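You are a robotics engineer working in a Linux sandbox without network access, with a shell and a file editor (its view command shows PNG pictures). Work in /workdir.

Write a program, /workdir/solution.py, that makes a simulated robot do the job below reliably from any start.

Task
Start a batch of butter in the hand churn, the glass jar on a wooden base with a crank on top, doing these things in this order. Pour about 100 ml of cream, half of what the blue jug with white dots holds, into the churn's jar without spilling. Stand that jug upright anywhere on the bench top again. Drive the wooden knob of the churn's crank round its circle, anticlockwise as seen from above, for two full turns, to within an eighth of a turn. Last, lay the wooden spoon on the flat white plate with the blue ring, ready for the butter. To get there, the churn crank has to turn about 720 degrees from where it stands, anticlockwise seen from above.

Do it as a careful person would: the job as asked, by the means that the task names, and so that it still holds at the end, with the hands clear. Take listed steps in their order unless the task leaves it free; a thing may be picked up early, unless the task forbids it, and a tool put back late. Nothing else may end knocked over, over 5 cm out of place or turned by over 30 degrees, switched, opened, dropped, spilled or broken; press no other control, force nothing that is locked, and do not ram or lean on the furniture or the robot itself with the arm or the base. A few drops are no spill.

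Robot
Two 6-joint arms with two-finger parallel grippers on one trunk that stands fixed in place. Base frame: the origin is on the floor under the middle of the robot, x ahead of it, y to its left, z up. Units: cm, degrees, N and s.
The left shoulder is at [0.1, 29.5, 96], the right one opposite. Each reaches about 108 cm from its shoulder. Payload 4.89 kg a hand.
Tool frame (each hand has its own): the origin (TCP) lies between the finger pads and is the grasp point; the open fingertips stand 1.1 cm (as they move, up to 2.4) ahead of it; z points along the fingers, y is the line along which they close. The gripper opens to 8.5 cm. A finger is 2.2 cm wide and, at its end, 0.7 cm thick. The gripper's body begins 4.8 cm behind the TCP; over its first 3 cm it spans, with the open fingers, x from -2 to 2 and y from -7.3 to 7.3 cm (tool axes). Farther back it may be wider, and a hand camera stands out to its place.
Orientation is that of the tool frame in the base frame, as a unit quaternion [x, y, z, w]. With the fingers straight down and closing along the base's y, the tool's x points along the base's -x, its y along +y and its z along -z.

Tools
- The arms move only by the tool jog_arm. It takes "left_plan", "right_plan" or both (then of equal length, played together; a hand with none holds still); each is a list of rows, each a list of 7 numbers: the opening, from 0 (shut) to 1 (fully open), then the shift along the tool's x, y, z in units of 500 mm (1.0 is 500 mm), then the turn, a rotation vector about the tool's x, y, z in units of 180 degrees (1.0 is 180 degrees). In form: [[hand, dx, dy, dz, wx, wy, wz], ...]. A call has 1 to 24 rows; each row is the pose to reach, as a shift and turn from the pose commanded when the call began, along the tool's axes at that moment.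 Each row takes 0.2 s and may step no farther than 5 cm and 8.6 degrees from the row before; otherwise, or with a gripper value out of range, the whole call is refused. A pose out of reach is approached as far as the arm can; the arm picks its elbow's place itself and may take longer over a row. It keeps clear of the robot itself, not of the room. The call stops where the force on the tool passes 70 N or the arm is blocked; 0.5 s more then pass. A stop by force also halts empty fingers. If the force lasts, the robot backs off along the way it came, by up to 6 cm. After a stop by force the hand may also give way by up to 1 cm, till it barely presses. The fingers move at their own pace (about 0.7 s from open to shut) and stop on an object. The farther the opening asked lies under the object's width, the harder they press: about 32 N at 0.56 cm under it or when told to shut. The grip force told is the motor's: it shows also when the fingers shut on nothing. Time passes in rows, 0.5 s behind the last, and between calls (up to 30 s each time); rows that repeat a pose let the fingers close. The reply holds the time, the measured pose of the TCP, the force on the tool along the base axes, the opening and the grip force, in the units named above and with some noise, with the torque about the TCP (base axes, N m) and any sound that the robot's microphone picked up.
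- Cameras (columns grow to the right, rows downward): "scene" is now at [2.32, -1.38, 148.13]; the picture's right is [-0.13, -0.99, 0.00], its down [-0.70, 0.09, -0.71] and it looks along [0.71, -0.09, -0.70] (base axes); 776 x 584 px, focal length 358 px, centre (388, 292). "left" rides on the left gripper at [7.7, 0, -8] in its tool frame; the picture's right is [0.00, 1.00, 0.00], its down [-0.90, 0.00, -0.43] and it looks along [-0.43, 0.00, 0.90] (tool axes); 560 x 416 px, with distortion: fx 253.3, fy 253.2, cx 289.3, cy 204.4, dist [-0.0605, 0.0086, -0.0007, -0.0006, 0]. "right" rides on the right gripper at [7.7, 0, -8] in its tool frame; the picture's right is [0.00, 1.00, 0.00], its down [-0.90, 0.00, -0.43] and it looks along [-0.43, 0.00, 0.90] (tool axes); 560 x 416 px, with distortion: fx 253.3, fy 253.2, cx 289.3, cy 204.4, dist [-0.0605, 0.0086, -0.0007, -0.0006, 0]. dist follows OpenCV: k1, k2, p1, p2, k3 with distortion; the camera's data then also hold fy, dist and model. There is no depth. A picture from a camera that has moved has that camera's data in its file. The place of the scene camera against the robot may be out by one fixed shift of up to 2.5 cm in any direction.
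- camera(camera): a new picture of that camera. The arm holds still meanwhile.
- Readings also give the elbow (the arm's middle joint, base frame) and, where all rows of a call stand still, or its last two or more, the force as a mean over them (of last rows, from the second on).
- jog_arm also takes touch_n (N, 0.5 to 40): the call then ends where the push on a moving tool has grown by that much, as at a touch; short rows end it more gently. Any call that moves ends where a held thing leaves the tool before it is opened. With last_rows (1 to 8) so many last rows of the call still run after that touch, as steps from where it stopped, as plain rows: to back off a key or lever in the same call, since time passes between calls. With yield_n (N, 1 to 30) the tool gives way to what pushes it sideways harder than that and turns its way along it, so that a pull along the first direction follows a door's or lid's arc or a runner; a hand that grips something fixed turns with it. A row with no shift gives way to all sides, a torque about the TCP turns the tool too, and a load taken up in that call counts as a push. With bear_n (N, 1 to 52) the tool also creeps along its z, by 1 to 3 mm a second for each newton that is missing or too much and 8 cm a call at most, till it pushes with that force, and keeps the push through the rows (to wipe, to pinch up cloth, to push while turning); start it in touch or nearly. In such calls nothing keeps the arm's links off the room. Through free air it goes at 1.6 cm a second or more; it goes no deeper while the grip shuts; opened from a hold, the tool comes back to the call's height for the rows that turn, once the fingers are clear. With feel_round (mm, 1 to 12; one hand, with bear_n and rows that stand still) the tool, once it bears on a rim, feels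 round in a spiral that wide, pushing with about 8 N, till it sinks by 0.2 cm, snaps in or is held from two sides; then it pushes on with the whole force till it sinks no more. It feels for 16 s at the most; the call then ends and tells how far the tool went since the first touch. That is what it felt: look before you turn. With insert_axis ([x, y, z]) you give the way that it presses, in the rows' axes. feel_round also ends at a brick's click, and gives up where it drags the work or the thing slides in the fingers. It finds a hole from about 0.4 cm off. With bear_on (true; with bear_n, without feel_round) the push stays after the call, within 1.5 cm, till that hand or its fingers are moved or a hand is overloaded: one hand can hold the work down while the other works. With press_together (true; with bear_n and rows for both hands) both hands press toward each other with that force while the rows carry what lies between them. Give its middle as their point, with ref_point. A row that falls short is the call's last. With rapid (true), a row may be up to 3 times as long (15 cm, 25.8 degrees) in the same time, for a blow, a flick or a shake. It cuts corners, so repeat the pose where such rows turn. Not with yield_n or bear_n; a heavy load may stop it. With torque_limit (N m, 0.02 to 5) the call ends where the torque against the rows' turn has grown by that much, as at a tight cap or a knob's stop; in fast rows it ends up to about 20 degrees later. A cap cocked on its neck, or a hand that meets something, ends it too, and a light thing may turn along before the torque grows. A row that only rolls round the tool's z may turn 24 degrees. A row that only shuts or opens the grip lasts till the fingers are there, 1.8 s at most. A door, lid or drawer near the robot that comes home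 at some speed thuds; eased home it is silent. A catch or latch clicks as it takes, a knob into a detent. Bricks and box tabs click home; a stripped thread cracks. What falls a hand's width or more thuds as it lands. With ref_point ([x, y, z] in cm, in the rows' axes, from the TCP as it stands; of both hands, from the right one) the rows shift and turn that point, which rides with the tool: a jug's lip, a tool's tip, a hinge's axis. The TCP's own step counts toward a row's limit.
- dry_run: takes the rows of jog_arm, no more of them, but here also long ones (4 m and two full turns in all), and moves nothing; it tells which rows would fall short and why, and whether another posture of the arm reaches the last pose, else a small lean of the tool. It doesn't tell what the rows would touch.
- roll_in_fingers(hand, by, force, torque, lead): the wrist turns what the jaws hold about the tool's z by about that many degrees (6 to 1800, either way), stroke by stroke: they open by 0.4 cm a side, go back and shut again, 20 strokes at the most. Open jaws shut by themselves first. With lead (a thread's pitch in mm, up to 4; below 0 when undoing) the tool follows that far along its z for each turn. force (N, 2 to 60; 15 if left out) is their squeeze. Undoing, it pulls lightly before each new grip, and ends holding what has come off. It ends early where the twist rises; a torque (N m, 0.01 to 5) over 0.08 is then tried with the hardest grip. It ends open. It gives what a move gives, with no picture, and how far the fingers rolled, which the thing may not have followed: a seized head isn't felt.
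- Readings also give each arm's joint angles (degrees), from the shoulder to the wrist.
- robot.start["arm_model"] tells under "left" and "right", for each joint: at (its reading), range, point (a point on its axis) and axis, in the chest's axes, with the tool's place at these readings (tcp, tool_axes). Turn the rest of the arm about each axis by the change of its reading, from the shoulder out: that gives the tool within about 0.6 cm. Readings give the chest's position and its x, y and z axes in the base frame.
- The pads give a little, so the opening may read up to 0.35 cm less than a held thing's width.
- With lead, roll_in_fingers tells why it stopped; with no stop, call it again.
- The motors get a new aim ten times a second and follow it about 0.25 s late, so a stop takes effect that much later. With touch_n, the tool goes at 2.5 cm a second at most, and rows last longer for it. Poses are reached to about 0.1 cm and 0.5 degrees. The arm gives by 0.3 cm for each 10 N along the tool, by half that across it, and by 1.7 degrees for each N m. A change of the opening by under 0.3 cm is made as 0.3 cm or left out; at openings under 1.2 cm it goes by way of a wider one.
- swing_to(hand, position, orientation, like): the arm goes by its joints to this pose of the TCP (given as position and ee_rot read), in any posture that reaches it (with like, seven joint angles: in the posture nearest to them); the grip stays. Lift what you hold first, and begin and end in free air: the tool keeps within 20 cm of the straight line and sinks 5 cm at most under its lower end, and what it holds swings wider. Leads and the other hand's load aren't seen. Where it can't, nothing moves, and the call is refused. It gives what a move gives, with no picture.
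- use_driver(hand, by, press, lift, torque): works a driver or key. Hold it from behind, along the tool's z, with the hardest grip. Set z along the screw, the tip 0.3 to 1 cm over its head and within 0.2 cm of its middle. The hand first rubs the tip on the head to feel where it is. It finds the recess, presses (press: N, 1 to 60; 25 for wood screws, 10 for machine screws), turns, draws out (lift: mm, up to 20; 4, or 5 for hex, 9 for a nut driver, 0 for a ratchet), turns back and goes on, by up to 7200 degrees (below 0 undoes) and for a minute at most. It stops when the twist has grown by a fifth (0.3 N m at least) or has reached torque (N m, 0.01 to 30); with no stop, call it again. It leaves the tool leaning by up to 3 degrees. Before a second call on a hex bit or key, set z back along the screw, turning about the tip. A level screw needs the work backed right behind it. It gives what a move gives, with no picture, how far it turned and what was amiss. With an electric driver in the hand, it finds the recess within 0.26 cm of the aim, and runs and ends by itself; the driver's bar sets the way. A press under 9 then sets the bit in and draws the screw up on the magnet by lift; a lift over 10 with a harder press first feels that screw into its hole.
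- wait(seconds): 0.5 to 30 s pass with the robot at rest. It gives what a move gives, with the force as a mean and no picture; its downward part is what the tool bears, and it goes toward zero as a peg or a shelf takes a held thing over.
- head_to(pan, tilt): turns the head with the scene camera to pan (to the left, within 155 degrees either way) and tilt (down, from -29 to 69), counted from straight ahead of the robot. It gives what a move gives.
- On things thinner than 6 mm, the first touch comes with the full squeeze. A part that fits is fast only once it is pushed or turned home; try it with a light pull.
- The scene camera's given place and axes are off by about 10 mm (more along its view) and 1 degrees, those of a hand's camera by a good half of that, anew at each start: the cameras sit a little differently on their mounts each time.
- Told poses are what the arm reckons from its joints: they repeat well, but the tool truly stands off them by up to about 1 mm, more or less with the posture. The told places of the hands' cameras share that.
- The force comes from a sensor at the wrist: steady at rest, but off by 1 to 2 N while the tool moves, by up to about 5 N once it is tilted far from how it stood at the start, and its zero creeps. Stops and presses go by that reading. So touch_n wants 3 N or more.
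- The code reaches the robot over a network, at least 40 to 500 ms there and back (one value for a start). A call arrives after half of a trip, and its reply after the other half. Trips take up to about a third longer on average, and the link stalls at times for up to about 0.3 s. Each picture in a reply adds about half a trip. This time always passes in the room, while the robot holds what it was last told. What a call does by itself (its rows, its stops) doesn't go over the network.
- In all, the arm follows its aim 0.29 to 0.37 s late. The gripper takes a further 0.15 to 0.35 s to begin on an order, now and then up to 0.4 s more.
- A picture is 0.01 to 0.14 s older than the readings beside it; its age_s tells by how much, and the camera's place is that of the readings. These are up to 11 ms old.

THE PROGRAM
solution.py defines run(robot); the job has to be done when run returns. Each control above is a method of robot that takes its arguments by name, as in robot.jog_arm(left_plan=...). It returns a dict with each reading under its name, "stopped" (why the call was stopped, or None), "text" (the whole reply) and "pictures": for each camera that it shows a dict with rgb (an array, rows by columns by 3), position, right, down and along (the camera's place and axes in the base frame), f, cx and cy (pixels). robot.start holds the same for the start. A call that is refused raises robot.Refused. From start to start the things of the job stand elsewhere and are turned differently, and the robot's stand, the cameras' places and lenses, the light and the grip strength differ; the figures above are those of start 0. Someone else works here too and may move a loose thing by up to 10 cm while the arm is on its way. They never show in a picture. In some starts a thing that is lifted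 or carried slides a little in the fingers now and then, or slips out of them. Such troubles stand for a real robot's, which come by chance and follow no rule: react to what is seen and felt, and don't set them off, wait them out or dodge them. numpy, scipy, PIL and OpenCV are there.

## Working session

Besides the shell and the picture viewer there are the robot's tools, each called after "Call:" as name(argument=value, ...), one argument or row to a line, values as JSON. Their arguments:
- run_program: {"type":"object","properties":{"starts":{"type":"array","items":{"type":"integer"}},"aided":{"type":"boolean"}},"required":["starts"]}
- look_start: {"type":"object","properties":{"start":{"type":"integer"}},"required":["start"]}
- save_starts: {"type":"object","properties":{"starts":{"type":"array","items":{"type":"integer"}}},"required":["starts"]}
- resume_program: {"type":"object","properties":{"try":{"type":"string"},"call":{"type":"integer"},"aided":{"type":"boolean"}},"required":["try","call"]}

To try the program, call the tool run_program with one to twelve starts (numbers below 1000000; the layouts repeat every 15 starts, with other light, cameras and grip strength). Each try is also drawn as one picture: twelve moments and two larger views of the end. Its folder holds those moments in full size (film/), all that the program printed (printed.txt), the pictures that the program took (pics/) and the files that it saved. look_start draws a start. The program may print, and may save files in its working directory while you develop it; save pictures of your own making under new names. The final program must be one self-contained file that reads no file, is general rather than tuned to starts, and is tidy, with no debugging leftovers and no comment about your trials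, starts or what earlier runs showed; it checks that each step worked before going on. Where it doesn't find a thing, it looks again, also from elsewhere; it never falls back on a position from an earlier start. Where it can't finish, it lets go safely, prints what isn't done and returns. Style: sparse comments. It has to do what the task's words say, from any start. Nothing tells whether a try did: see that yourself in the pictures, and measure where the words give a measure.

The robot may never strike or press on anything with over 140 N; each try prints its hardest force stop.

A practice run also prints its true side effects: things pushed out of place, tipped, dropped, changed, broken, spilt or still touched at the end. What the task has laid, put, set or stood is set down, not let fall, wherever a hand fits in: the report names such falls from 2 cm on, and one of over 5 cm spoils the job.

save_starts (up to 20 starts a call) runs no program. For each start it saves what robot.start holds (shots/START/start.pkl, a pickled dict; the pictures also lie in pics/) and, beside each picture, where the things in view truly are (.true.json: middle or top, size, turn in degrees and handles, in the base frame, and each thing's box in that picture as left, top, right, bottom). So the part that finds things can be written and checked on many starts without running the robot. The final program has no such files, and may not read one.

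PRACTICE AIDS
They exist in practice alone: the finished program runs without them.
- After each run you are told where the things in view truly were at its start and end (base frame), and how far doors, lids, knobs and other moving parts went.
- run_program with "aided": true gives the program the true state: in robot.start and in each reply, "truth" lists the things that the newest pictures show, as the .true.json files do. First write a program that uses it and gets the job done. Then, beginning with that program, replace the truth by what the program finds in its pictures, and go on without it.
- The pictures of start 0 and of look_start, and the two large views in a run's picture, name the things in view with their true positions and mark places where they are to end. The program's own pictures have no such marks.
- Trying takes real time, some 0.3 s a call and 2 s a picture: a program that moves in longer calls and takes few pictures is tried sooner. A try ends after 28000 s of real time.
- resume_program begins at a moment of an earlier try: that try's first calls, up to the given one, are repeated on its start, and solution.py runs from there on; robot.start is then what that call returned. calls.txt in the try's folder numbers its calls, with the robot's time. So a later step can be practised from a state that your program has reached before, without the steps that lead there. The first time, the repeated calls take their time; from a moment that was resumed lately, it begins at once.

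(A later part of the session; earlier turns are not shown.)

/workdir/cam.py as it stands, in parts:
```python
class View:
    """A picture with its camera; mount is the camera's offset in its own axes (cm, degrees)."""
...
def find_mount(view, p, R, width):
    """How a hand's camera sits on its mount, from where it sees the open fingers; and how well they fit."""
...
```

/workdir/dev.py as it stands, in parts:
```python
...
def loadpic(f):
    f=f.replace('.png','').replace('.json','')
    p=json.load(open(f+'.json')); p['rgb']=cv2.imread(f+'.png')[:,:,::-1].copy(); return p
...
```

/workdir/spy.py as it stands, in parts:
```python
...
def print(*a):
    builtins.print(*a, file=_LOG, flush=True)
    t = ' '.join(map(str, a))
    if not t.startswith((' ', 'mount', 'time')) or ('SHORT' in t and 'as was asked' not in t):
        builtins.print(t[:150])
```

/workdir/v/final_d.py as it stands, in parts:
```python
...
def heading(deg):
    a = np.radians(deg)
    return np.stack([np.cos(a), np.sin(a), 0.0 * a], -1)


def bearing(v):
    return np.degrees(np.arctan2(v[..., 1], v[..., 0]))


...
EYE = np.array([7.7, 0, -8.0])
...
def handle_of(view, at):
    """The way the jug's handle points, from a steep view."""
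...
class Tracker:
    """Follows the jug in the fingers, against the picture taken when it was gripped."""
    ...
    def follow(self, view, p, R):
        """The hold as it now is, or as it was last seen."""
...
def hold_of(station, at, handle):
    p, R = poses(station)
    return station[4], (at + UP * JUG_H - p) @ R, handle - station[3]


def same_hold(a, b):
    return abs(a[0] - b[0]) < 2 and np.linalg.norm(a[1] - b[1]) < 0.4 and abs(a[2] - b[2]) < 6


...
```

View /tmp/m.png

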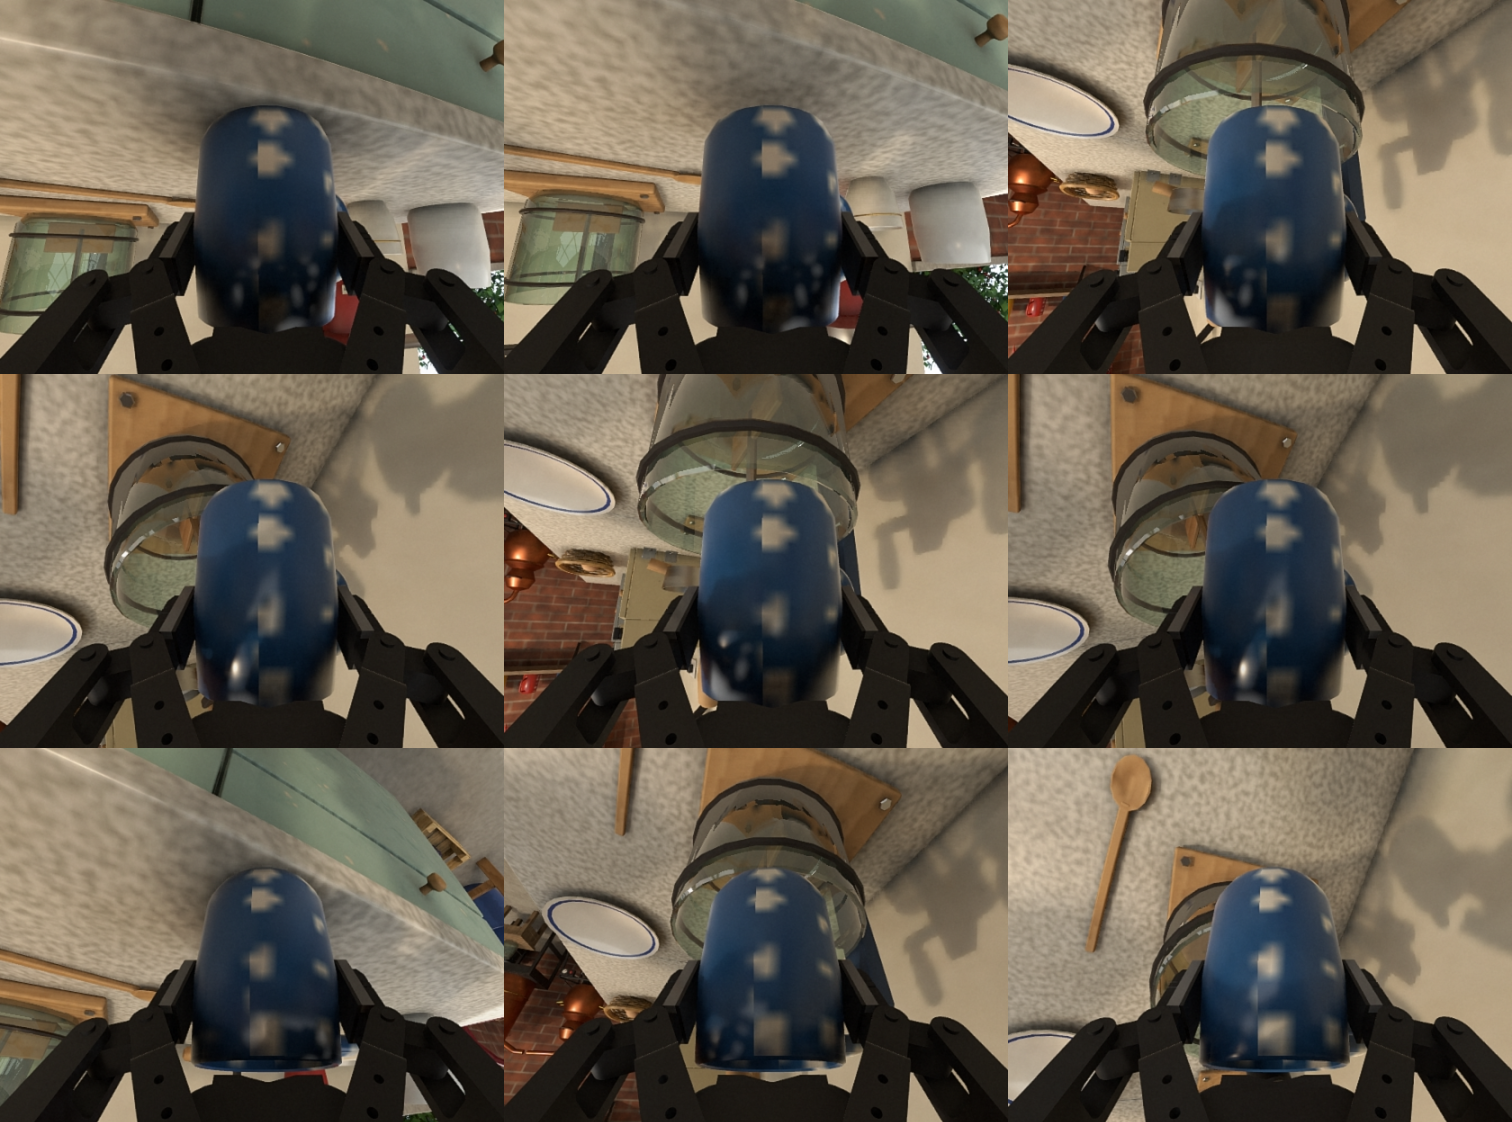

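```bash
cd /workdir && sed -n '/^def find_mount/,$p' cam.py | head -40; cat runs/031_start101/pics/016_left.json; cat > t22.py <<'E'
from dev import *
import sys
A=np.radians(np.degrees(np.arctan2(0.43,0.90)))
def tool(p):
    C=np.array([p['right'],p['down'],p['along']],float)
    M=np.array([[0,1,0],[-np.cos(A),0,-np.sin(A)],[-np.sin(A),0,np.cos(A)]])
    R=Rot.from_matrix(C.T@M).as_matrix(); return np.array(p['position'])-R@EYE,R
def grips(run):
    fs=sorted(glob.glob(run+'/pics/*_left.png')); P=[loadpic(f) for f in fs]; T=[tool(p) for p in P]
    mount=find_mount(View(P[0]),*T[0],8.5)[0]
    for k in range(1,len(fs)-2):
        p,R=T[k]
        if abs(p[2]-85.9)<0.3 and np.linalg.norm(T[k-1][0]-p)<0.3 and abs(T[k+1][0][2]-p[2]-3.5)<0.5:
            az=bearing(R[:,1])-90; pitch=np.degrees(np.arctan2(-R[2,2],R[:,2]@heading(az)))
            at=p+0.4*np.cos(np.radians(pitch))*heading(az); at[2]=80
            j=max(i for i in range(k) if T[i][0][2]>95 and 'x' ); 
            h=handle_of(View(P[k-4],mount),at)
            hold=hold_of(np.r_[p,az,pitch],at,h); seq=[]
            for i in range(k+1,len(fs)):
                seq.append((fs[i][-12:-9],View(P[i],mount),*T[i]))
                if T[i][0][2]<86.6: break
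            yield fs[k][-12:-9],(View(P[k],mount),p,R,hold),seq[:14]
if __name__=='__main__':
  for n,first,seq in grips(sys.argv[1]):
    tr=Tracker(*first); hold=first[3]; print('grip',n,hold)
    for m,v,p,R in seq:
        h=tr.follow(v,p,R); ch=not same_hold(h,hold)
        print('  ',m,tr.x,round(tr.agreement,2),'CHANGED'*ch)
        if ch: hold=h
E
python t22.py runs/031_start101
```

```text
def find_mount(view, p, R, width):
    """How a hand's camera sits on its mount, from where it sees the open fingers; and how well they fit."""
    P, along, out = finger_edges(width) @ R.T
    P += p
    n = view.place(np.zeros(6)).normals(P, along, out)[1]
    steps = np.arange(-1.5, 1.51, 0.1)
    shifts = np.stack(np.meshgrid(steps, steps, np.arange(-2.1, 2.11, 0.3)), -1).reshape(-1, 3)
    at = view.project(P - (shifts @ view.R)[:, None])
    score = np.clip(sample(view.light, at + 2 * n, 0) - sample(view.light, at - 2 * n, 0), -0.4, 0.4).mean(1)
    return fit_edges(lambda x: [(view.light, *view.place(x).normals(P, along, out))],
                     np.r_[shifts[score.argmax()], 0, 0, 0], np.array([1, 1, 1, 0.2, 0.2, 0.3]), (5, 2, 2), 0.1)
{"position": [43.05, 31.15, 85.08], "right": [-0.3385, 0.9409, -0.0042], "down": [0.2352, 0.0889, 0.9679], "along": [0.9111, 0.3267, -0.2514], "f": 253.3, "cx": 289.3, "cy": 204.4, "fy": 253.2, "dist": [-0.0605, 0.0086, -0.0007, -0.0006, 0], "model": "radial", "age_s": 0.119}grip 016 (np.float64(40.097525001372176), array([-2.63, -0.  , -1.82]), np.float64(49.21232281159544))
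   020 [-0.03 -0.01 -0.   -0.1   0.1  -0.29] 0.99 
   023 [-0.03 -0.21 -0.05 -0.4   1.72 -4.14] 0.87 
   025 [-0.27 -0.18  0.07 -0.14 -1.15 -2.3 ] 0.88 
   029 [-0.04 -0.21 -0.04 -0.39  1.81 -3.95] 0.87 
   032 [-0.03 -0.21 -0.04 -0.28  1.56 -4.1 ] 0.87 
   034 [-0.25 -0.16  0.06 -0.23 -1.05 -2.03] 0.88 
   038 [-0.03 -0.2  -0.04 -0.37  1.85 -3.81] 0.87 
   041 [-0.02 -0.21 -0.05 -0.34  1.72 -4.09] 0.87 
   043 [-0.24 -0.15  0.06 -0.27 -0.97 -2.01] 0.88 
   046 [-0.01 -0.19 -0.05 -0.4   1.63 -3.81] 0.87 
   050 [-0.01 -0.01 -0.01 -0.06 -0.01 -0.26] 0.99 
   053 [ 0.12  0.02 -0.05  0.17  1.64  0.04] 0.98 
grip 069 (np.float64(40.092370331176205), array([-2.7 ,  0.  , -1.87]), np.float64(52.151305061913945))
   072 [-0.02 -0.01 -0.   -0.08  0.09 -0.15] 0.99 
   075 [-0.03 -0.2  -0.05 -0.54  2.06 -4.05] 0.86 CHANGED
   077 [-0.04 -0.2  -0.04 -0.5   1.95 -4.01] 0.87 
   080 [-0.3  -0.15  0.08 -0.3  -1.02 -2.04] 0.88 CHANGED
   083 [-0.05 -0.18 -0.04 -0.58  1.94 -3.71] 0.87 CHANGED
   086 [-0.03 -0.2  -0.05 -0.46  1.96 -4.05] 0.86 
   088 [-0.3  -0.17  0.08 -0.23 -1.05 -2.38] 0.88 CHANGED
   092 [-0.07 -0.19 -0.03 -0.59  1.81 -3.8 ] 0.87 CHANGED
   093 [-0.07 -0.19 -0.03 -0.56  1.77 -3.85] 0.87 
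   097 [-0.01 -0.01 -0.01 -0.   -0.03 -0.29] 0.98 
   099 [ 0.01 -0.   -0.02  0.02  0.11 -0.08] 0.99 
   102 [ 0.01  0.   -0.01  0.06 -0.24 -0.11] 0.99 CHANGED
grip 117 (np.float64(40.0872306555567), array([-2.71, -0.  , -1.88]), np.float64(48.044943069871834))
   120 [-0.02 -0.01 -0.01 -0.04  0.12 -0.2 ] 0.99 
   124 [-0.01 -0.18 -0.1  -0.66  2.77 -3.22] 0.86 CHANGED
   126 [-0.03 -0.2  -0.08 -0.58  2.33 -3.79] 0.85 
   129 [-0.23 -0.16  0.   -0.85  0.49 -2.3 ] 0.84 CHANGED
   132 [-0.01 -0.19 -0.1  -0.63  2.84 -3.41] 0.86 CHANGED
   134 [-0.01 -0.2  -0.09 -0.61  2.39 -3.83] 0.85 
   137 [-0.23 -0.17  0.01 -0.75  0.37 -2.47] 0.84 CHANGED
   140 [-0.02 -0.2  -0.1  -0.61  2.82 -3.52] 0.86 CHANGED
   141 [-0.02 -0.2  -0.09 -0.63  2.62 -3.46] 0.86 
   145 [-0.02 -0.01 -0.01  0.04  0.09 -0.25] 0.99 CHANGED
   147 [-0.02 -0.01 -0.02 -0.02  0.13 -0.15] 0.99 
   150 [ 0.    0.   -0.    0.02 -0.15 -0.07] 0.99 
grip 164 (np.float64(39.96056299592209), array([-2.72, -0.  , -1.88]), np.float64(50.97918696161865))
   167 [-0.03 -0.01 -0.01 -0.09  0.05 -0.11] 0.99 
   171 [-0.05 -0.19 -0.08 -0.74  2.53 -3.47] 0.85 CHANGED
   173 [-0.05 -0.19 -0.08 -0.76  2.4  -3.65] 0.85 
   175 [-0.3  -0.13  0.04 -0.9  -0.16 -1.37] 0.84 CHANGED
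   178 [-0.06 -0.19 -0.08 -0.69  2.37 -3.5 ] 0.85 CHANGED
   181 [-0.05 -0.2  -0.08 -0.76  2.45 -3.76] 0.85 
   183 [-0.29 -0.13  0.04 -0.95 -0.19 -1.33] 0.84 CHANGED
   186 [-0.06 -0.19 -0.08 -0.73  2.45 -3.56] 0.85 CHANGED
   187 [-0.05 -0.19 -0.08 -0.72  2.44 -3.54] 0.85 
   191 [-0.03 -0.01 -0.01 -0.    0.08 -0.19] 0.99 CHANGED
   193 [-0.02 -0.02 -0.02 -0.    0.15 -0.21] 0.98 
   196 [ 0.    0.   -0.01  0.02  0.02 -0.04] 0.99 
grip 209 (np.float64(60.063353741693206), array([-1.77,  0.  , -2.68]), np.float64(51.489977712372436))
   212 [-0.   -0.    0.   -0.02 -0.03 -0.04] 1.0 
   216 [-0.04 -0.05  0.01 -0.21 -0.1  -0.89] 0.87 
   218 [-0.1  -0.1   0.06 -0.61 -0.22 -1.45] 0.88 
   221 [-0.07 -0.06  0.03 -0.35 -0.39 -1.15] 0.83 
   225 [-0.01 -0.01 -0.   -0.05 -0.06 -0.1 ] 0.94 
   228 [ 0.   -0.   -0.01  0.05 -0.02 -0.06] 0.95 
```

```bash
cd /workdir; ls; cmp solution.py v/final_d.py && echo same; wc -l solution.py; cat build.sh; ls runs | tail -20
```

```text
arm.py
base.py
build.sh
cal.py
cam.py
dev.py
ed.py
ex1.py
ex2.py
ex3.py
ex4.py
ex5.py
ex6.py
ex7.py
ex8.py
ex9.py
job.py
kin1.py
log.txt
mont.py
mounts.pkl
pics
plans.py
pour.py
pr.sh
rep.py
res.pkl
runs
see.py
shots
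solution.py
spy.py
start0
t.py
t10.py
t11.py
t12.py
t13.py
t14.py
t15.py
t16.py
t17.py
t18.py
t19.py
t2.py
t20.py
t21.py
t22.py
t3.py
t4.py
t5.py
t6.py
t7.py
t8.py
t9.py
v
world.py
same
1526 solution.py
#!/bin/sh
cd /workdir
if [ "$1" = final ]; then cat base.py cam.py world.py see.py arm.py pour.py plans.py job.py | grep -v '#DBG' > solution.py
else cat base.py cam.py world.py see.py arm.py pour.py plans.py job.py spy.py $1 > solution.py; fi
python -c "import solution"
026_start5
026_start6
026_start8
026_start9
027_start0
028_start10
029_start13
030_start10
031_start100
031_start101
031_start102
031_start103
031_start104
031_start105
031_start106
031_start107
031_start108
031_start109
031_start98
031_start99
```

```bash
cd /workdir; cat pour.py
```

```text
def volume(level):
    return ML_PER_CM * (level - JUG_FLOOR)


def tilt_for(kept):
    """The tilt at which the jug holds just so many ml."""
    tilts, x = np.arange(0, 90, 1.0), np.cos(np.linspace(0, np.pi, 60))
    depth = JUG_H - JUG_FLOOR - np.outer(np.tan(np.radians(tilts)), (RIM_R - JUG_WALL) * (1 - x))
    return np.interp(-kept, -ML_PER_CM * np.average(np.maximum(depth, 0), 1, 1 - x * x), tilts)


def jug_load(hold):
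    """The held jug as balls in the tool frame. A hold is (the tool's pitch, the rim's middle, the handle's way)."""
    pitch, rim, handle = hold
    balls = jug_balls(handle)
    return np.c_[balls[:, :3] @ under(0, pitch) + rim, balls[:, 3]]


def pour_path(hold, side, azimuth, lip, tilts):
    """Tool poses that tip the jug towards side (from the hand's azimuth) while its foot stays at the height of lip."""
    pitch, rim, _ = hold
    R0 = under(0, pitch)
    R = turn(UP, azimuth) @ turn(heading(side + 90), tilts) @ R0
    rise = JUG_H * np.cos(np.radians(np.minimum(tilts, 80)))
    return lip + UP * rise[:, None] - R @ (rim + heading(side) @ R0 * RIM_R), R


def lip_places(room, way):
    """Places for the lip from which the stream, also where it clings or shoots, falls free into the jar."""
    g = np.arange(-6, 6.1, 1.0)
    spots = np.stack(np.meshgrid(g, g, 0.0), -1).reshape(-1, 3)
    d, across = heading(way), heading(way + 90)
    wet = np.array([-3 * d, 1.2 * across, -1.2 * across, 2.5 * d])
    inside = JAR_R - 0.5 - np.linalg.norm(spots[:, None] + wet, axis=-1).max(1)
    fall = (spots[:, None] + np.outer([0, 1.2, 2.4], d)) @ room.axes
    free = np.hypot(np.minimum(fall[..., 0], 0), fall[..., 1]).min(1) - 1.5
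    margin = np.minimum(inside, free + 0.5)
    return room.foot + spots[margin > 0.9], margin[margin > 0.9]


def plan_pour(arm, room, hold, steepest):
    """The best (score, (side, azimuth, lip)) for this hold."""
    hand = hand_balls(2 * JUG_R)
    balls = np.vstack([hand, jug_load(hold)])
    tilts = np.array([1, 0.8, 0.6, 0.3, 0]) * steepest
    fall = np.array([0.5, 1.5, 3, 4.5, 6])
    options = []
    for side in range(-90, 91, 15):
        P, R = pour_path(hold, side, 0, np.zeros(3), tilts[:3])
        stream = np.outer(0.5 * np.sqrt(fall), heading(side)) - np.outer(fall, UP)
        stream = stream + UP * JUG_H * np.cos(np.radians(tilts[:3, None, None]))
        dry = (np.linalg.norm(carried(hand, P, R)[:, :, None] - stream[:, None], axis=-1) - hand[:, 3, None]).min()
        if dry < 1.0 or abs(wrap(side - hold[2])) < 45:
            continue
        for azimuth in range(-120, 91, 10):
            P, R = pour_path(hold, side, azimuth, np.zeros(3), tilts)
            lips, wet = lip_places(room, azimuth + side)
            clear = np.repeat([1.5, 2.7, 4.0, 5.5], len(lips))
            lips, wet = np.tile(lips, (4, 1)) + UP * (JAR_TOP + clear[:, None]), np.tile(wet, 4)
            ease = arm.chain.ease(lips[:, None] + P, np.tile(R, (len(lips), 1, 1)))[0].reshape(-1, len(P)).min(1)
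            score = 0.4 * min(dry, 2) + np.minimum(wet, 2.2) + 0.5 * np.minimum(ease, 2) - 0.25 * clear - 0.001 * abs(azimuth)
            options += [(s, side, azimuth, lip, P, R) for s, lip in zip(score[ease > 0.2], lips[ease > 0.2])]
    best = (-np.inf, None)
    for score, side, azimuth, lip, P, R in sorted(options, key=lambda o: -o[0])[:1500]:
        if score + 1.5 <= best[0] + 0.05:
            break
        gap, ease = arm.margins(room, P + lip, R, balls, ("jug",))
        if gap > 0.7 and ease > 0 and score + min(gap, 1.5) > best[0]:
            best = (score + min(gap, 1.5), (side, azimuth, lip))
    return best


def way_in(station):
    """The line along which the open hand comes down on the jug, per cm."""
    return np.r_[-under(station[3], (station[4] + 90) / 2)[:, 2], 0, 0]


def doubt(station, missed):
    """The handicap of a grip like those that have come to nothing more than once."""
    alike = sum(abs(wrap(station[3] - other[3])) < 15 and abs(station[4] - other[4]) < 15 for other in missed)
    return 2.0 * max(alike - 1, 0)


def plan_grasps(arm, room, missed):
    """Stations for gripping the jug's body clear of its handle, with their scores, the best first."""
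    at, handle = room.loose["jug"]
    hand = hand_balls(8.5)
    loop = jug_balls(handle)[-7:] + [*(at + UP * JUG_H), 0]
    found = []
    for pitch in (40, 50, 60, 68):
        for azimuth in range(-90, 91, 10):
            station = grasp_at(at, azimuth, pitch)
            P, R = poses(station + np.outer([0, 2.5, 5, 8, 12], way_in(station)))
            gap, ease = arm.margins(room, P, R, hand, ("jug",))
            near = (np.linalg.norm(carried(hand, P, R)[:, :, None] - loop[:, :3], axis=-1) - hand[:, 3, None] - loop[:, 3]).min()
            if min(gap, near) > 0.5 and ease > 0:
                in_way = np.clip((80 - abs(wrap(handle - azimuth + 55))) / 30, 0, 1.5)
                score = min(gap, 2) + min(near, 1.5) + 0.3 * min(ease, 3) - 0.004 * abs(azimuth + 15) - in_way
                found.append((score - doubt(station, missed), station))
    return sorted(found, key=lambda g: -g[0])


def grasp_at(at, azimuth, pitch):
    return np.r_[at + UP * (JUG_H - 3.1) - 0.4 * np.cos(np.radians(pitch)) * heading(azimuth), azimuth, pitch]


def hold_of(station, at, handle):
    p, R = poses(station)
    return station[4], (at + UP * JUG_H - p) @ R, handle - station[3]


def same_hold(a, b):
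    return abs(a[0] - b[0]) < 2 and np.linalg.norm(a[1] - b[1]) < 0.4 and abs(a[2] - b[2]) < 6


def plan_jug(arm, room, steepest, missed):
    """The station of a grip from which the jug can be poured into the jar, or None."""
    best = (-np.inf, None)
    for k, (score, station) in enumerate(plan_grasps(arm, room, missed)[:25]):
        if score + 4.0 < best[0] + 0.05 * k:
            break
        score += plan_pour(arm, room, hold_of(station, *room.loose["jug"]), steepest)[0]
        if score > best[0]:
            best = (score, station)
    return best[1]


def stand_at(hold, spot, azimuth):
    pitch, rim, _ = hold
    return np.r_[spot + JUG_H * UP - under(azimuth, pitch) @ rim, azimuth, pitch]


def stands(arm, room, hold, at, azimuth):
    """Free places for the held jug with their stations, from where it stood outwards."""
    balls = np.vstack([hand_balls(8.5), jug_load(hold)])
    for spot in np.vstack([at] + [at + r * heading(np.arange(0, 360, 45)) for r in (5, 10, 16)]):
        if room.local(spot)[0] < min(EDGE_X + 7, room.local(at)[0] - 0.01):
            continue
        for turned in (0, -20, 20):
            station = stand_at(hold, spot, arm.unwound(azimuth + turned, spot))
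            gap, ease = arm.margins(room, *poses(station + np.outer([0, 4], way_in(station))), balls, ("jug", "bench"))
            if ease > 0 and gap > (-0.6 if turned == 0 and np.allclose(spot, at) else 1.5):
                yield spot, station
                break
```

```bash
cd /workdir; cat job.py
```

```text
SURE = {"churn": 0.25, "jug": 0.15, "plate": 0.15, "spoon": 0.4}
LOOSE = {"jug": JUG_R, "plate": PLATE_R, "spoon": 0.6}
WANTED_ML, ML_SLACK, TURNS = 100.0, 14.0, 2
LAG = 7.8  # Cream is slow: degrees of tilt beyond the one at which it would come to rest.


class Job:
    def __init__(self, robot):
        self.robot = robot
        self.left, self.right = self.arms = Arm(robot, "left"), Arm(robot, "right")
        self.room = None
        self.hold = self.tracker = None
        self.wet, self.missed = False, []

    # Finding things

    def calibrate(self, arm):
        view, best = View(self.robot.start["pictures"][arm.side]), 0.5
        for _ in range(3):
            mount, share = find_mount(view, arm.p, arm.R, arm.width)
            if share > best:
                arm.mount, best = mount, share
            if share > 0.75:
                break
            arm.opening = 1.0
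            arm.shift([-3, np.sign(arm.shoulder[1]) * 5, 0])
            view = arm.look()
        print('mount', arm.mount, best)  #DBG
        return view.place(arm.mount)

    def scene(self):
        return View(self.robot.camera(camera="scene")["pictures"]["scene"])

    def wide_views(self):
        """Ever other views of the whole bench, from in front of it."""
        for y, azimuth, pan in ((45, -25, 0), (25, 0, 20), (38, -5, -20)):
            for arm in self.arms:
                s = np.sign(arm.shoulder[1])
                station = np.array([42, s * y, 128, s * azimuth, 75.0])
                arm.go(self.room, station) if self.room else arm.move(station)
            self.robot.head_to(pan=pan, tilt=45)
            yield [arm.look() for arm in self.arms] + [self.scene()]

    def best_of(self, name, views, z=BENCH_Z):
        allowed, last = np.ones(GRID.shape[:2], bool), None
        if name in LOOSE:
            allowed, last = self.room.vacant(GRID, LOOSE[name]), self.room.loose.get(name, [None])[0]
        if last is not None and len(views) == 1:
            allowed &= np.linalg.norm((GRID - last)[..., :2], axis=-1) < 25
        found = [locate(name, view, z, allowed, last) for view in views]
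        # The head's camera, the last of three, is the least exact.
        sure, at, angle = found[int(np.argmax([f[0] * w for f, w in zip(found, (1, 1, 0.5))]))]
        print('  see', name, np.round([f[0] for f in found], 2), at, angle, TRUTH(name, at, angle))  #DBG
        return (at, angle) if sure > SURE[name] else None

    def note(self, name, *views):
        """Take down where these views show a loose thing; tell whether they do."""
        loose, z = self.room.loose, BENCH_Z
        found = self.best_of(name, views)
        if found and name == "spoon" and "plate" in loose:
            z += PLATE_H * plate_under(*found, loose["plate"][0])
            found = self.best_of(name, views, z) if z > BENCH_Z else found
        if found:
            at, angle = found
            if name == "jug":
                angle = loose["jug"][1] if "jug" in loose else handle_of(views[0], at)
            loose[name] = np.r_[at[:2], z], angle
        return bool(found)

    def search(self, name):
        if not any(self.note(name, *views) for views in self.wide_views()):
            raise Failed(f"the {name} is nowhere to be seen")

    def review(self):
        """Take down all loose things anew."""
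        views = next(self.wide_views())
        for name in LOOSE:
            self.note(name, *views)
        self.park(self.right)

    def close_views(self, arm, target, elevation, distance, count=3):
        """Views of target from ever other sides."""
        for station in islice(arm.viewpoints(self.room, target, elevation, distance), count):
            if arm.go(self.room, station):
                yield arm.look()

    def inspect(self, arm, name, height, elevation, distance):
        """Look closely at a loose thing, wherever it now is, and return that view."""
        for _ in range(4):
            target = self.room.loose[name][0] + height * UP
            view = next((v for v in self.close_views(arm, target, elevation, distance) if self.note(name, v)), None)
            if view is None:
                self.search(name)
            elif np.linalg.norm((self.room.loose[name][0] - target)[:2]) < 4:
                return view
        raise Failed(f"no close view of the {name} was to be had")

    def survey(self):
        views = [self.calibrate(arm) for arm in self.arms] + [View(self.robot.start["pictures"]["scene"])]
        for views in chain([views], self.wide_views()):
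            found = self.best_of("churn", views)
            if found:
                break
        else:
            raise Failed("the churn is nowhere to be seen")
        self.room = Room(np.r_[found[0][:2], BENCH_Z], found[1])
        for name in LOOSE:
            if not self.note(name, *views):
                self.search(name)
        self.park(self.right)
        self.measure_churn()

    def measure_churn(self):
        room = self.room
        for view in self.close_views(self.left, room.foot + 15 * UP, 42, 36, 4):
            found = self.best_of("churn", [view])
            if found:
                room.foot, room.axes = np.r_[found[0][:2], BENCH_Z], turn(UP, found[1])
                if self.read_crank(view):
                    return
        raise Failed("the churn and its crank could not be made out")

    def read_crank(self, view):
        angle, share = crank_of(view, self.room)
        print('  crank', angle, share, TRUTH('crank', None, angle))  #DBG
        if share > 0.55:
            self.room.crank = angle
        return share > 0.55

    def park(self, arm):
        s = np.sign(arm.shoulder[1])
        return arm.go(self.room, np.array([38, s * 46, 125, -s * 15, 80.0]))

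    # The cream

    def find_jug(self, elevation=66):
        view = self.inspect(self.left, "jug", 7.5, elevation, 23)
        at = self.room.loose["jug"][0]
        self.room.loose["jug"] = at, handle_of(view, at)
        return view

    def gauge(self, most):
        """The ml in the jug, which must stand upright on the bench and cannot hold more than most."""
        for elevation in (66, 60, 72, 66):
            view = self.find_jug(elevation)
            level = level_of(view, self.room.loose["jug"][0], min(JUG_FLOOR + most / ML_PER_CM + 0.3, JUG_H - 0.45))
            print('  level', level, level and volume(level), TRUTH('jug', *self.room.loose["jug"]))  #DBG
            if level:
                return volume(level)
            self.robot.wait(seconds=8)
        raise Failed("the jug does not stand upright with cream in it")

    def reach_for_jug(self, station):
        """Bring the open fingers round the jug, looking on the way; None if it isn't where it was."""
        arm, room = self.left, self.room
        at, handle = room.loose["jug"]
        if not arm.go(room, station + 12 * way_in(station)):
            return None
        for back in (6, 0):
            at = jug_near(arm.look(), at)
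            if at is None:
                return None
            room.loose["jug"], station = (at, handle), grasp_at(at, *station[3:])
            if not arm.move(station + back * way_in(station), step=1.0, touch_n=7):
                return None
        return None if jug_near(arm.look(), at) is None else station

    def take_jug(self, steepest):
        """Grip the jug and lift it; tell whether that worked."""
        arm, room = self.left, self.room
        planned = plan_jug(arm, room, steepest, self.missed)
        if planned is None:
            print("no grip on the jug from which it can be poured")
            self.review()
            return False
        station = self.reach_for_jug(planned)
        if station is not None:
            arm.grip(0)
        if not self.has_jug():
            arm.grip(1)
            self.missed.append(planned)
            return False
        self.hold = hold_of(station, *room.loose["jug"])
        self.tracker, arm.load = Tracker(arm.look(), arm.p, arm.R, self.hold), jug_load(self.hold)
        print('  gripped', arm.width, arm.force, self.hold, TRUTH('hold', arm, self.hold))  #DBG
        arm.shift(1.5 * UP, step=0.6) and arm.shift(2 * UP, step=1)
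        return True

    def has_jug(self):
        return self.left.opening == 0 and abs(self.left.width - 2 * JUG_R) < 1.0

    def let_go_of_jug(self):
        arm = self.left
        if self.has_jug():
            arm.grip(1)
        self.hold, arm.load = None, arm.load[:0]
        rise, way = BENCH_Z + JUG_H + 8 - arm.p[2], way_in(arm.station())
        if rise > 0:
            arm.move(arm.station() + rise * way / way[2], step=2)
        if arm.opening < 1:
            arm.grip(1)

    def check_hold(self):
        """Follow what the jug has slid in the fingers; tell whether that is worth a new plan."""
        arm = self.left
        if not self.has_jug():
            raise Slipped("the jug slipped out of the fingers")
        hold = self.tracker.follow(arm.look(), arm.p, arm.R)
        print('  hold', arm.width, self.tracker.x, round(self.tracker.agreement, 2), TRUTH('hold', arm, hold))  #DBG
        if same_hold(hold, self.hold):
            return False
        self.hold, arm.load = hold, jug_load(hold)
        return True

    def carry_jug(self, station):
        return self.left.go(self.room, station, ("jug",), step=2.2, swing=5.0)

    def tilt_jug(self, hold, plan, goal):
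        arm = self.left
        tilt = np.degrees(np.arccos(np.clip((arm.R @ under(0, hold[0]).T)[2, 2], -1, 1)))
        share = paced(abs(goal - tilt) / 4.5 + 0.1)[0]
        return arm.play(*pour_path(hold, *plan, tilt + (goal - tilt) * share / share[-1]))

    def tip_jug(self, onset, steepest):
        """Pour over the jar up to the steepest tilt, unless the jug sits too badly in the fingers for it."""
        arm, ready = self.left, max(onset - 14, 4)
        self.check_hold()
        for _ in range(5):
            hold = self.hold
            plan = plan_pour(arm, self.room, hold, steepest)[1]
            if plan is None or not self.tracker.firm():
                return
            print('  pour', plan, onset, steepest)  #DBG
            arrived = self.carry_jug(np.r_[pour_path(hold, *plan, np.zeros(1))[0][0], plan[1], hold[0]])
            if self.check_hold() or not arrived:
                continue
            tilted = self.tilt_jug(hold, plan, ready)
            steady = not self.check_hold() and tilted
            if steady:
                tilts = np.r_[np.linspace(ready, steepest, 13)[1:], np.full(7, steepest), steepest - np.cumsum([4, 7, 7, 7, 7])]
                arm.play(*pour_path(hold, *plan, np.maximum(tilts, 0)))
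                self.wet = True
                arm.look()  #DBG
            self.tilt_jug(hold, plan, 0) or self.tilt_jug(hold, plan, 0)
            if steady:
                return

    def lower_jug(self, spot, azimuth, slack):
        """Lower the jug from over spot until it touches; tell whether that is the bench."""
        arm, tracker = self.left, self.tracker
        station = stand_at(self.hold, spot, azimuth)
        if not tracker.sure or arm.move(station + [0, 0, 1.2, 0, 0], step=0.6, swing=3, touch_n=5):
            arm.move(station - [0, 0, 1.5, 0, 0], step=0.25, swing=3, touch_n=5)
        print('  stood', arm.stopped, arm.p - station[:3], arm.force)  #DBG
        touched = bool(arm.stopped)
        self.check_hold()
        print('  lowest', tracker.lowest(arm.p, arm.R))  #DBG
        return touched and (not tracker.sure or tracker.lowest(arm.p, arm.R) < BENCH_Z + slack)

    def stand_jug(self):
        """Set the jug down where it stood, or else near there, by touch."""
        arm, room = self.left, self.room
        self.check_hold()
        at, handle = room.loose["jug"]
        places = stands(arm, room, self.hold, at, handle - self.hold[2])
        for slack, (spot, station) in zip((0.55, 0.8, 1.1, 1.4, 1.7), places):
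            for _ in range(3):
                over = stand_at(self.hold, spot, station[3]) + [0, 0, 3 if self.tracker.sure else 5.5, 0, 0]
                arrived = self.carry_jug(over)
                if not self.check_hold():
                    break
            if arrived and self.lower_jug(spot, station[3], slack):
                room.loose["jug"] = spot, station[3] + self.hold[2]
                return
            arm.shift(3 * UP, step=1)
        raise Failed("no place was found to stand the jug on")

    def pour_once(self, onset, steepest):
        """Take, tip and stand the jug; tell whether cream may have left it."""
        self.wet = False
        try:
            if self.take_jug(steepest):
                self.tip_jug(onset, steepest)
                self.stand_jug()
        except Slipped as trouble:
            print(trouble)
        self.let_go_of_jug()
        return self.wet

    def gauge_drained(self, most, wanted):
        """The ml left after a pour; the film on the jug's wall hides the level until it has run down."""
        for _ in range(2):
            self.robot.wait(seconds=12)
            left = self.gauge(most)
            if left < wanted + ML_SLACK:
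                break
        return left

    def pour_cream(self):
        full = left = self.gauge(np.inf)
        keep = full - (WANTED_ML + full / 2) / 2
        steepest = tilt_for(keep) + LAG
        for _ in range(9):
            if not self.pour_once(tilt_for(left), steepest):
                self.find_jug()
                continue
            before, left = left, self.gauge_drained(left, keep)
            print(f"{full - left:.0f} ml of {full:.0f} ml poured")
            if left < keep + ML_SLACK:
                return
            if before - left < 8:
                steepest += 3
        raise Failed("too little cream was poured")

    # The crank

    def find_knob(self):
        for view in self.close_views(self.left, self.room.foot + 26 * UP, 22, 30, 4):
            if self.read_crank(view):
                return
        raise Failed("the crank's knob could not be made out")

    def take_knob(self):
        """Grip the knob lightly; return the hand's (azimuth, pitch), or None."""
        arm, room = self.left, self.room
        aim = plan_crank(arm, room)
        if aim is None:
            raise Failed("the crank's circle is out of reach")
        station = crank_path(room, *aim, room.crank)[0]
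        if not arm.go(room, station + 11 * straight_back(station)) or not self.read_crank(arm.look()):
            return None
        station = crank_path(room, *aim, room.crank)[0]
        if arm.move(station + 4 * straight_back(station), step=2) and arm.move(station, step=1, touch_n=7):
            arm.grip((2 * KNOB_R - 0.25) / 8.5)
            print('  knob', aim, arm.width, arm.force, arm.p - station[:3])  #DBG
            if self.has_knob():
                return aim
        self.let_go_of_knob()
        return None

    def has_knob(self):
        return -0.12 < self.left.width - 2 * KNOB_R < 0.6

    def let_go_of_knob(self):
        arm = self.left
        arm.grip(1)
        arm.move(arm.station() + 8 * straight_back(arm.station()), step=2)

    def drive(self, aim, degrees):
        """Carry the gripped knob round; return how far the hand went."""
        arm, room = self.left, self.room
        legs = int(np.ceil(abs(degrees) / 150))
        base, done = None, 0.0
        for k in range(legs):
            s = paced(abs(degrees) / legs / 9)[0]
            P, R = poses(crank_path(room, *aim, room.crank + (k + s / s[-1]) * degrees / legs))
            arm.play(P, R, base, touch_n=30)
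            base = P[-1], R[-1]
            done += wrap(bearing(arm.p - room.foot) - room.crank - done)
            print('  leg', round(done), arm.width, arm.force, arm.p - P[-1], TRUTH('crank', None, room.crank + done))  #DBG
            if arm.stopped or np.linalg.norm(arm.p - P[-1]) > 1 or not self.has_knob():
                break
        return done

    def turn_crank(self):
        room = self.room
        self.find_knob()
        start, done = room.crank, 0.0
        for _ in range(10):
            aim = self.take_knob()
            done += wrap(room.crank - start - done)
            if aim is not None:
                done += self.drive(aim, 360 * TURNS - done)
                room.crank = start + done
                self.let_go_of_knob()
            self.find_knob()
            done += wrap(room.crank - start - done)
            print(f"crank turned by {done:.0f} degrees")
            if abs(done - 360 * TURNS) < 20:
                return
        raise Failed("the crank did not go round far enough")

    # The spoon

    def reach_for_spoon(self, arm, along, pinch):
        """Bring the fingers down either side of the handle, looking on the way; tell whether it was still there."""
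        room = self.room
        arm.opening = SPOON_GAP / 8.5
        if not arm.go(room, pinch + [0, 0, 12, 0, 0]):
            return False
        across = pinch[3] - room.loose["spoon"][1]
        for height, pace in ((4.0, {"step": 2.5}), (1.0, {"step": 1, "touch_n": 6})):
            found = spoon_near(arm.look(), *room.loose["spoon"])
            if found is None:
                return False
            at, angle = room.loose["spoon"] = found
            print('  at', TRUTH('spoon', at, angle))  #DBG
            aimed = pinch_at(arm, at + along * heading(angle), angle + across, pinch[4])
            if not arm.move(aimed + [0, 0, height, 0, 0], **pace):
                return False
        arm.move(aimed - [0, 0, 1.2, 0, 0], step=0.2, touch_n=4)
        print('  touch', arm.stopped, arm.p - aimed[:3], arm.force)  #DBG
        if arm.stopped:
            arm.shift(0.12 * UP)
        return True

    def take_spoon(self, arm, along, pinch):
        """Pinch the spoon's handle and lift it; return the pinch, or None."""
        if not self.reach_for_spoon(arm, along, pinch):
            print("the spoon was not reached where it had been seen")
            return None
        at, angle = self.room.loose["spoon"]
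        pinch = arm.station()
        arm.grip(0)
        print('  pinched', arm.width, arm.force)  #DBG
        if has_spoon(arm):
            arm.load = spoon_load(pinch, at, angle)
            if arm.move(*way_out(arm, self.room, pinch), step=1) and has_spoon(arm):
                return pinch
        print("the spoon did not come up with the fingers")
        return None

    def put_spoon(self, arm, pinch):
        """Lay the held spoon across the middle of the plate, by touch; tell whether it got there."""
        room = self.room
        for _ in range(4):
            plate = room.loose["plate"][0]
            station = plan_lay(arm, room, pinch, plate + PLATE_H * UP)[1]
            if station is None or not arm.go(room, station + [0, 0, CARRY - PLATE_H, 0, 0], ("spoon", "plate"), step=3, swing=6):
                return False
            seen = self.note("plate", arm.look())
            if not has_spoon(arm) or not (seen or self.note("plate", self.scene())):
                return False
            if np.linalg.norm(room.loose["plate"][0] - plate) < (1.2 if seen else 5):
                break
        arm.move(station - [0, 0, 2.4, 0, 0], step=0.25, touch_n=3.5)
        print('  laid', arm.stopped, arm.p - station[:3], arm.force)  #DBG
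        arm.grip(SPOON_GAP / 8.5)
        return True

    def free_spoon(self, arm):
        """Leave the spoon, putting it down first if it is still held."""
        if len(arm.load):
            middle, end = carried(arm.load[[8, -1]], arm.p[None], arm.R[None])[0]
            self.room.loose["spoon"] = np.r_[middle[:2], BENCH_Z], bearing(end - middle)
            if has_spoon(arm):
                arm.shift((BENCH_Z + 1 - arm.p[2]) * UP, step=0.4, touch_n=4)
                arm.grip(SPOON_GAP / 8.5)
            elif arm.opening == 0:
                print("the spoon slipped out of the fingers")
        elif has_spoon(arm):
            arm.grip(SPOON_GAP / 8.5)
        arm.load = arm.load[:0]
        arm.shift(max(BENCH_Z + 12 - arm.p[2], 1) * UP, step=2.5)
        arm.grip(1)

    def lay_spoon(self):
        room, arm, missed, laid = self.room, self.left, [], False
        for _ in range(12):
            view = self.inspect(arm, "spoon", 0.5, 62, 36)
            for name in LOOSE:
                self.note(name, view)
            off = np.linalg.norm((room.loose["spoon"][0] - room.loose["plate"][0])[:2])
            print(f"spoon {off:.1f} cm from the middle of the plate")
            if laid and off < 3:
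                return
            plan = plan_spoon(self.arms, room, room.loose["plate"][0] + PLATE_H * UP, missed)
            if plan is None:
                print("no way to bring the spoon to the plate")
                self.review()
                continue
            print('  spoon plan', plan[0].side, plan[1:])  #DBG
            if plan[0] is not arm:
                self.park(arm)
            arm = plan[0]
            pinch = self.take_spoon(*plan)
            laid = pinch is not None and self.put_spoon(arm, pinch)
            if not laid:
                missed.append(plan[2])
            self.free_spoon(arm)
        raise Failed("the spoon did not come to lie on the plate")

    def clear_hands(self):
        if self.hold and self.has_jug():
            try:
                self.stand_jug()
            except Failed:
                if self.has_jug():
                    self.left.shift(-30 * UP, step=0.4, touch_n=5)
            self.let_go_of_jug()
        for arm in self.arms:
            if len(arm.load):
                self.free_spoon(arm)
            if self.room:
                self.park(arm)


def run(robot):
    robot = SPY(robot)  #DBG
    job = Job(robot)
    steps = [("finding the things", job.survey), ("pouring the cream and standing the jug", job.pour_cream),
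             ("turning the crank", job.turn_crank), ("laying the spoon on the plate", job.lay_spoon)]
    steps = PICK(job, steps)  #DBG
    try:
        while steps:
            steps[0][1]()
            steps.pop(0)
            print('time', robot.now)  #DBG
    except (Failed, robot.Refused) as trouble:
        print(f"Stopped: {trouble}. Not done: {'; '.join(name for name, _ in steps)}.")
    job.clear_hands()
```

```bash
cd /workdir; cat t22.py; echo ------; grep -n "class Tracker" -A90 see.py; cat runs/031_start101/printed.txt
```

```text
from dev import *
import sys
A=np.radians(np.degrees(np.arctan2(0.43,0.90)))
def tool(p):
    C=np.array([p['right'],p['down'],p['along']],float)
    M=np.array([[0,1,0],[-np.cos(A),0,-np.sin(A)],[-np.sin(A),0,np.cos(A)]])
    R=Rot.from_matrix(C.T@M).as_matrix(); return np.array(p['position'])-R@EYE,R
def grips(run):
    fs=sorted(glob.glob(run+'/pics/*_left.png')); P=[loadpic(f) for f in fs]; T=[tool(p) for p in P]
    mount=find_mount(View(P[0]),*T[0],8.5)[0]
    for k in range(1,len(fs)-2):
        p,R=T[k]
        if abs(p[2]-85.9)<0.3 and np.linalg.norm(T[k-1][0]-p)<0.3 and abs(T[k+1][0][2]-p[2]-3.5)<0.5:
            az=bearing(R[:,1])-90; pitch=np.degrees(np.arctan2(-R[2,2],R[:,2]@heading(az)))
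            at=p+0.4*np.cos(np.radians(pitch))*heading(az); at[2]=80
            j=max(i for i in range(k) if T[i][0][2]>95 and 'x' ); 
            h=handle_of(View(P[k-4],mount),at)
            hold=hold_of(np.r_[p,az,pitch],at,h); seq=[]
            for i in range(k+1,len(fs)):
                seq.append((fs[i][-12:-9],View(P[i],mount),*T[i]))
                if T[i][0][2]<86.6: break
            yield fs[k][-12:-9],(View(P[k],mount),p,R,hold),seq[:14]
if __name__=='__main__':
  for n,first,seq in grips(sys.argv[1]):
    tr=Tracker(*first); hold=first[3]; print('grip',n,hold)
    for m,v,p,R in seq:
        h=tr.follow(v,p,R); ch=not same_hold(h,hold)
        print('  ',m,tr.x,round(tr.agreement,2),'CHANGED'*ch)
        if ch: hold=h
------
220:class Tracker:
221-    """Follows the jug in the fingers, against the picture taken when it was gripped."""
222-
223-    BLURS = (10, 6, 3, 1.5)
224-    SPREAD = np.array([1, 0.3, 1, 2, 10, 6])
225-
226-    def __init__(self, view, p, R, hold):
227-        pitch, rim, handle = self.hold = hold
228-        self.axes = under(0, pitch).T
229-        self.foot = rim - JUG_H * self.axes[:, 2]
230-        self.middle = -self.foot @ self.axes
231-        self.x, self.sure = np.zeros(6), True
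232-        view = view.within(p, R).within(self.foot, self.axes)
233-        body = np.zeros(view.blue.shape, np.uint8)
234-        cv2.fillConvexPoly(body, cv2.convexHull(view.project(JUG).astype(np.int32)), 1)
235-        self.layers = []
236-        for blur in self.BLURS:
237-            step = int(blur / 2) + 2
238-            near = cv2.dilate(body, np.ones((int(2 * blur) + 15,) * 2, np.uint8))
239-            uv = np.argwhere(near[::step, ::step])[:, ::-1] * float(step)
240-            P = view.c + view.rays(uv)[:, None] * np.arange(2, 22, 0.1)[:, None]
241-            P = P[np.arange(len(P)), np.argmin(off_jug(P @ turn(UP, handle)), 1)]
242-            self.layers.append((P, sample(cv2.GaussianBlur(view.blue, (0, 0), blur), uv, 0)))
243-
244-    def moved(self, P, x):
245-        return (P - self.middle) @ Rot.from_rotvec(np.radians(x[3:])).as_matrix().T + self.middle + x[:3]
246-
247-    def firm(self):
248-        return self.sure and np.linalg.norm(self.x[:3]) < 1.4 and abs(self.x[4]) < 15
249-
250-    def lowest(self, p, R):
251-        return (p + (self.foot + self.moved(JUG, self.x) @ self.axes.T) @ R.T)[:, 2].min()
252-
253-    def fit(self, view, images, x):
254-        for image, (P, was) in zip(images, self.layers):
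255-            def misfit(x):
256-                return sample(image, view.project(self.moved(P, x)), 0) - was
257-
258-            for _ in range(8):
259-                r = misfit(x)
260-                J = np.array([misfit(x + d) - misfit(x - d) for d in np.diag(0.02 * self.SPREAD)]).T / 0.04
261-                w = 1 / (1 + (r / 0.15) ** 2)
262-                x = x - self.SPREAD * np.linalg.solve(J.T * w @ J + 2 * np.eye(6), J.T * w @ r + 2 * x / self.SPREAD)
263-        return np.nan_to_num(np.corrcoef(was, was + misfit(x))[0, 1]), x
264-
265-    def follow(self, view, p, R):
266-        """The hold as it now is, or as it was last seen."""
267-        view = view.within(p, R).within(self.foot, self.axes)
268-        images = [cv2.GaussianBlur(view.blue, (0, 0), blur) for blur in self.BLURS]
269-        best = self.fit(view, images, self.x)
270-        for slide in (1, 2, 3, 4) if best[0] < 0.7 else ():
271-            best = max(best, self.fit(view, images, self.x - [0, 0, slide, 0, 0, 0]), key=lambda b: b[0])
272-        self.sure = best[0] > 0.55
273-        self.agreement = best[0]  #DBG
274-        if self.sure:
275-            self.x = best[1]
276-        return self.hold[0] - self.x[4], self.foot + self.axes @ self.moved(JUG_H * UP, self.x), self.hold[2] + self.x[5]
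96 ml of 203 ml poured
crank turned by 176 degrees
crank turned by 369 degrees
crank turned by 377 degrees
crank turned by 715 degrees
spoon 38.2 cm from the middle of the plate
spoon 0.9 cm from the middle of the plate
```

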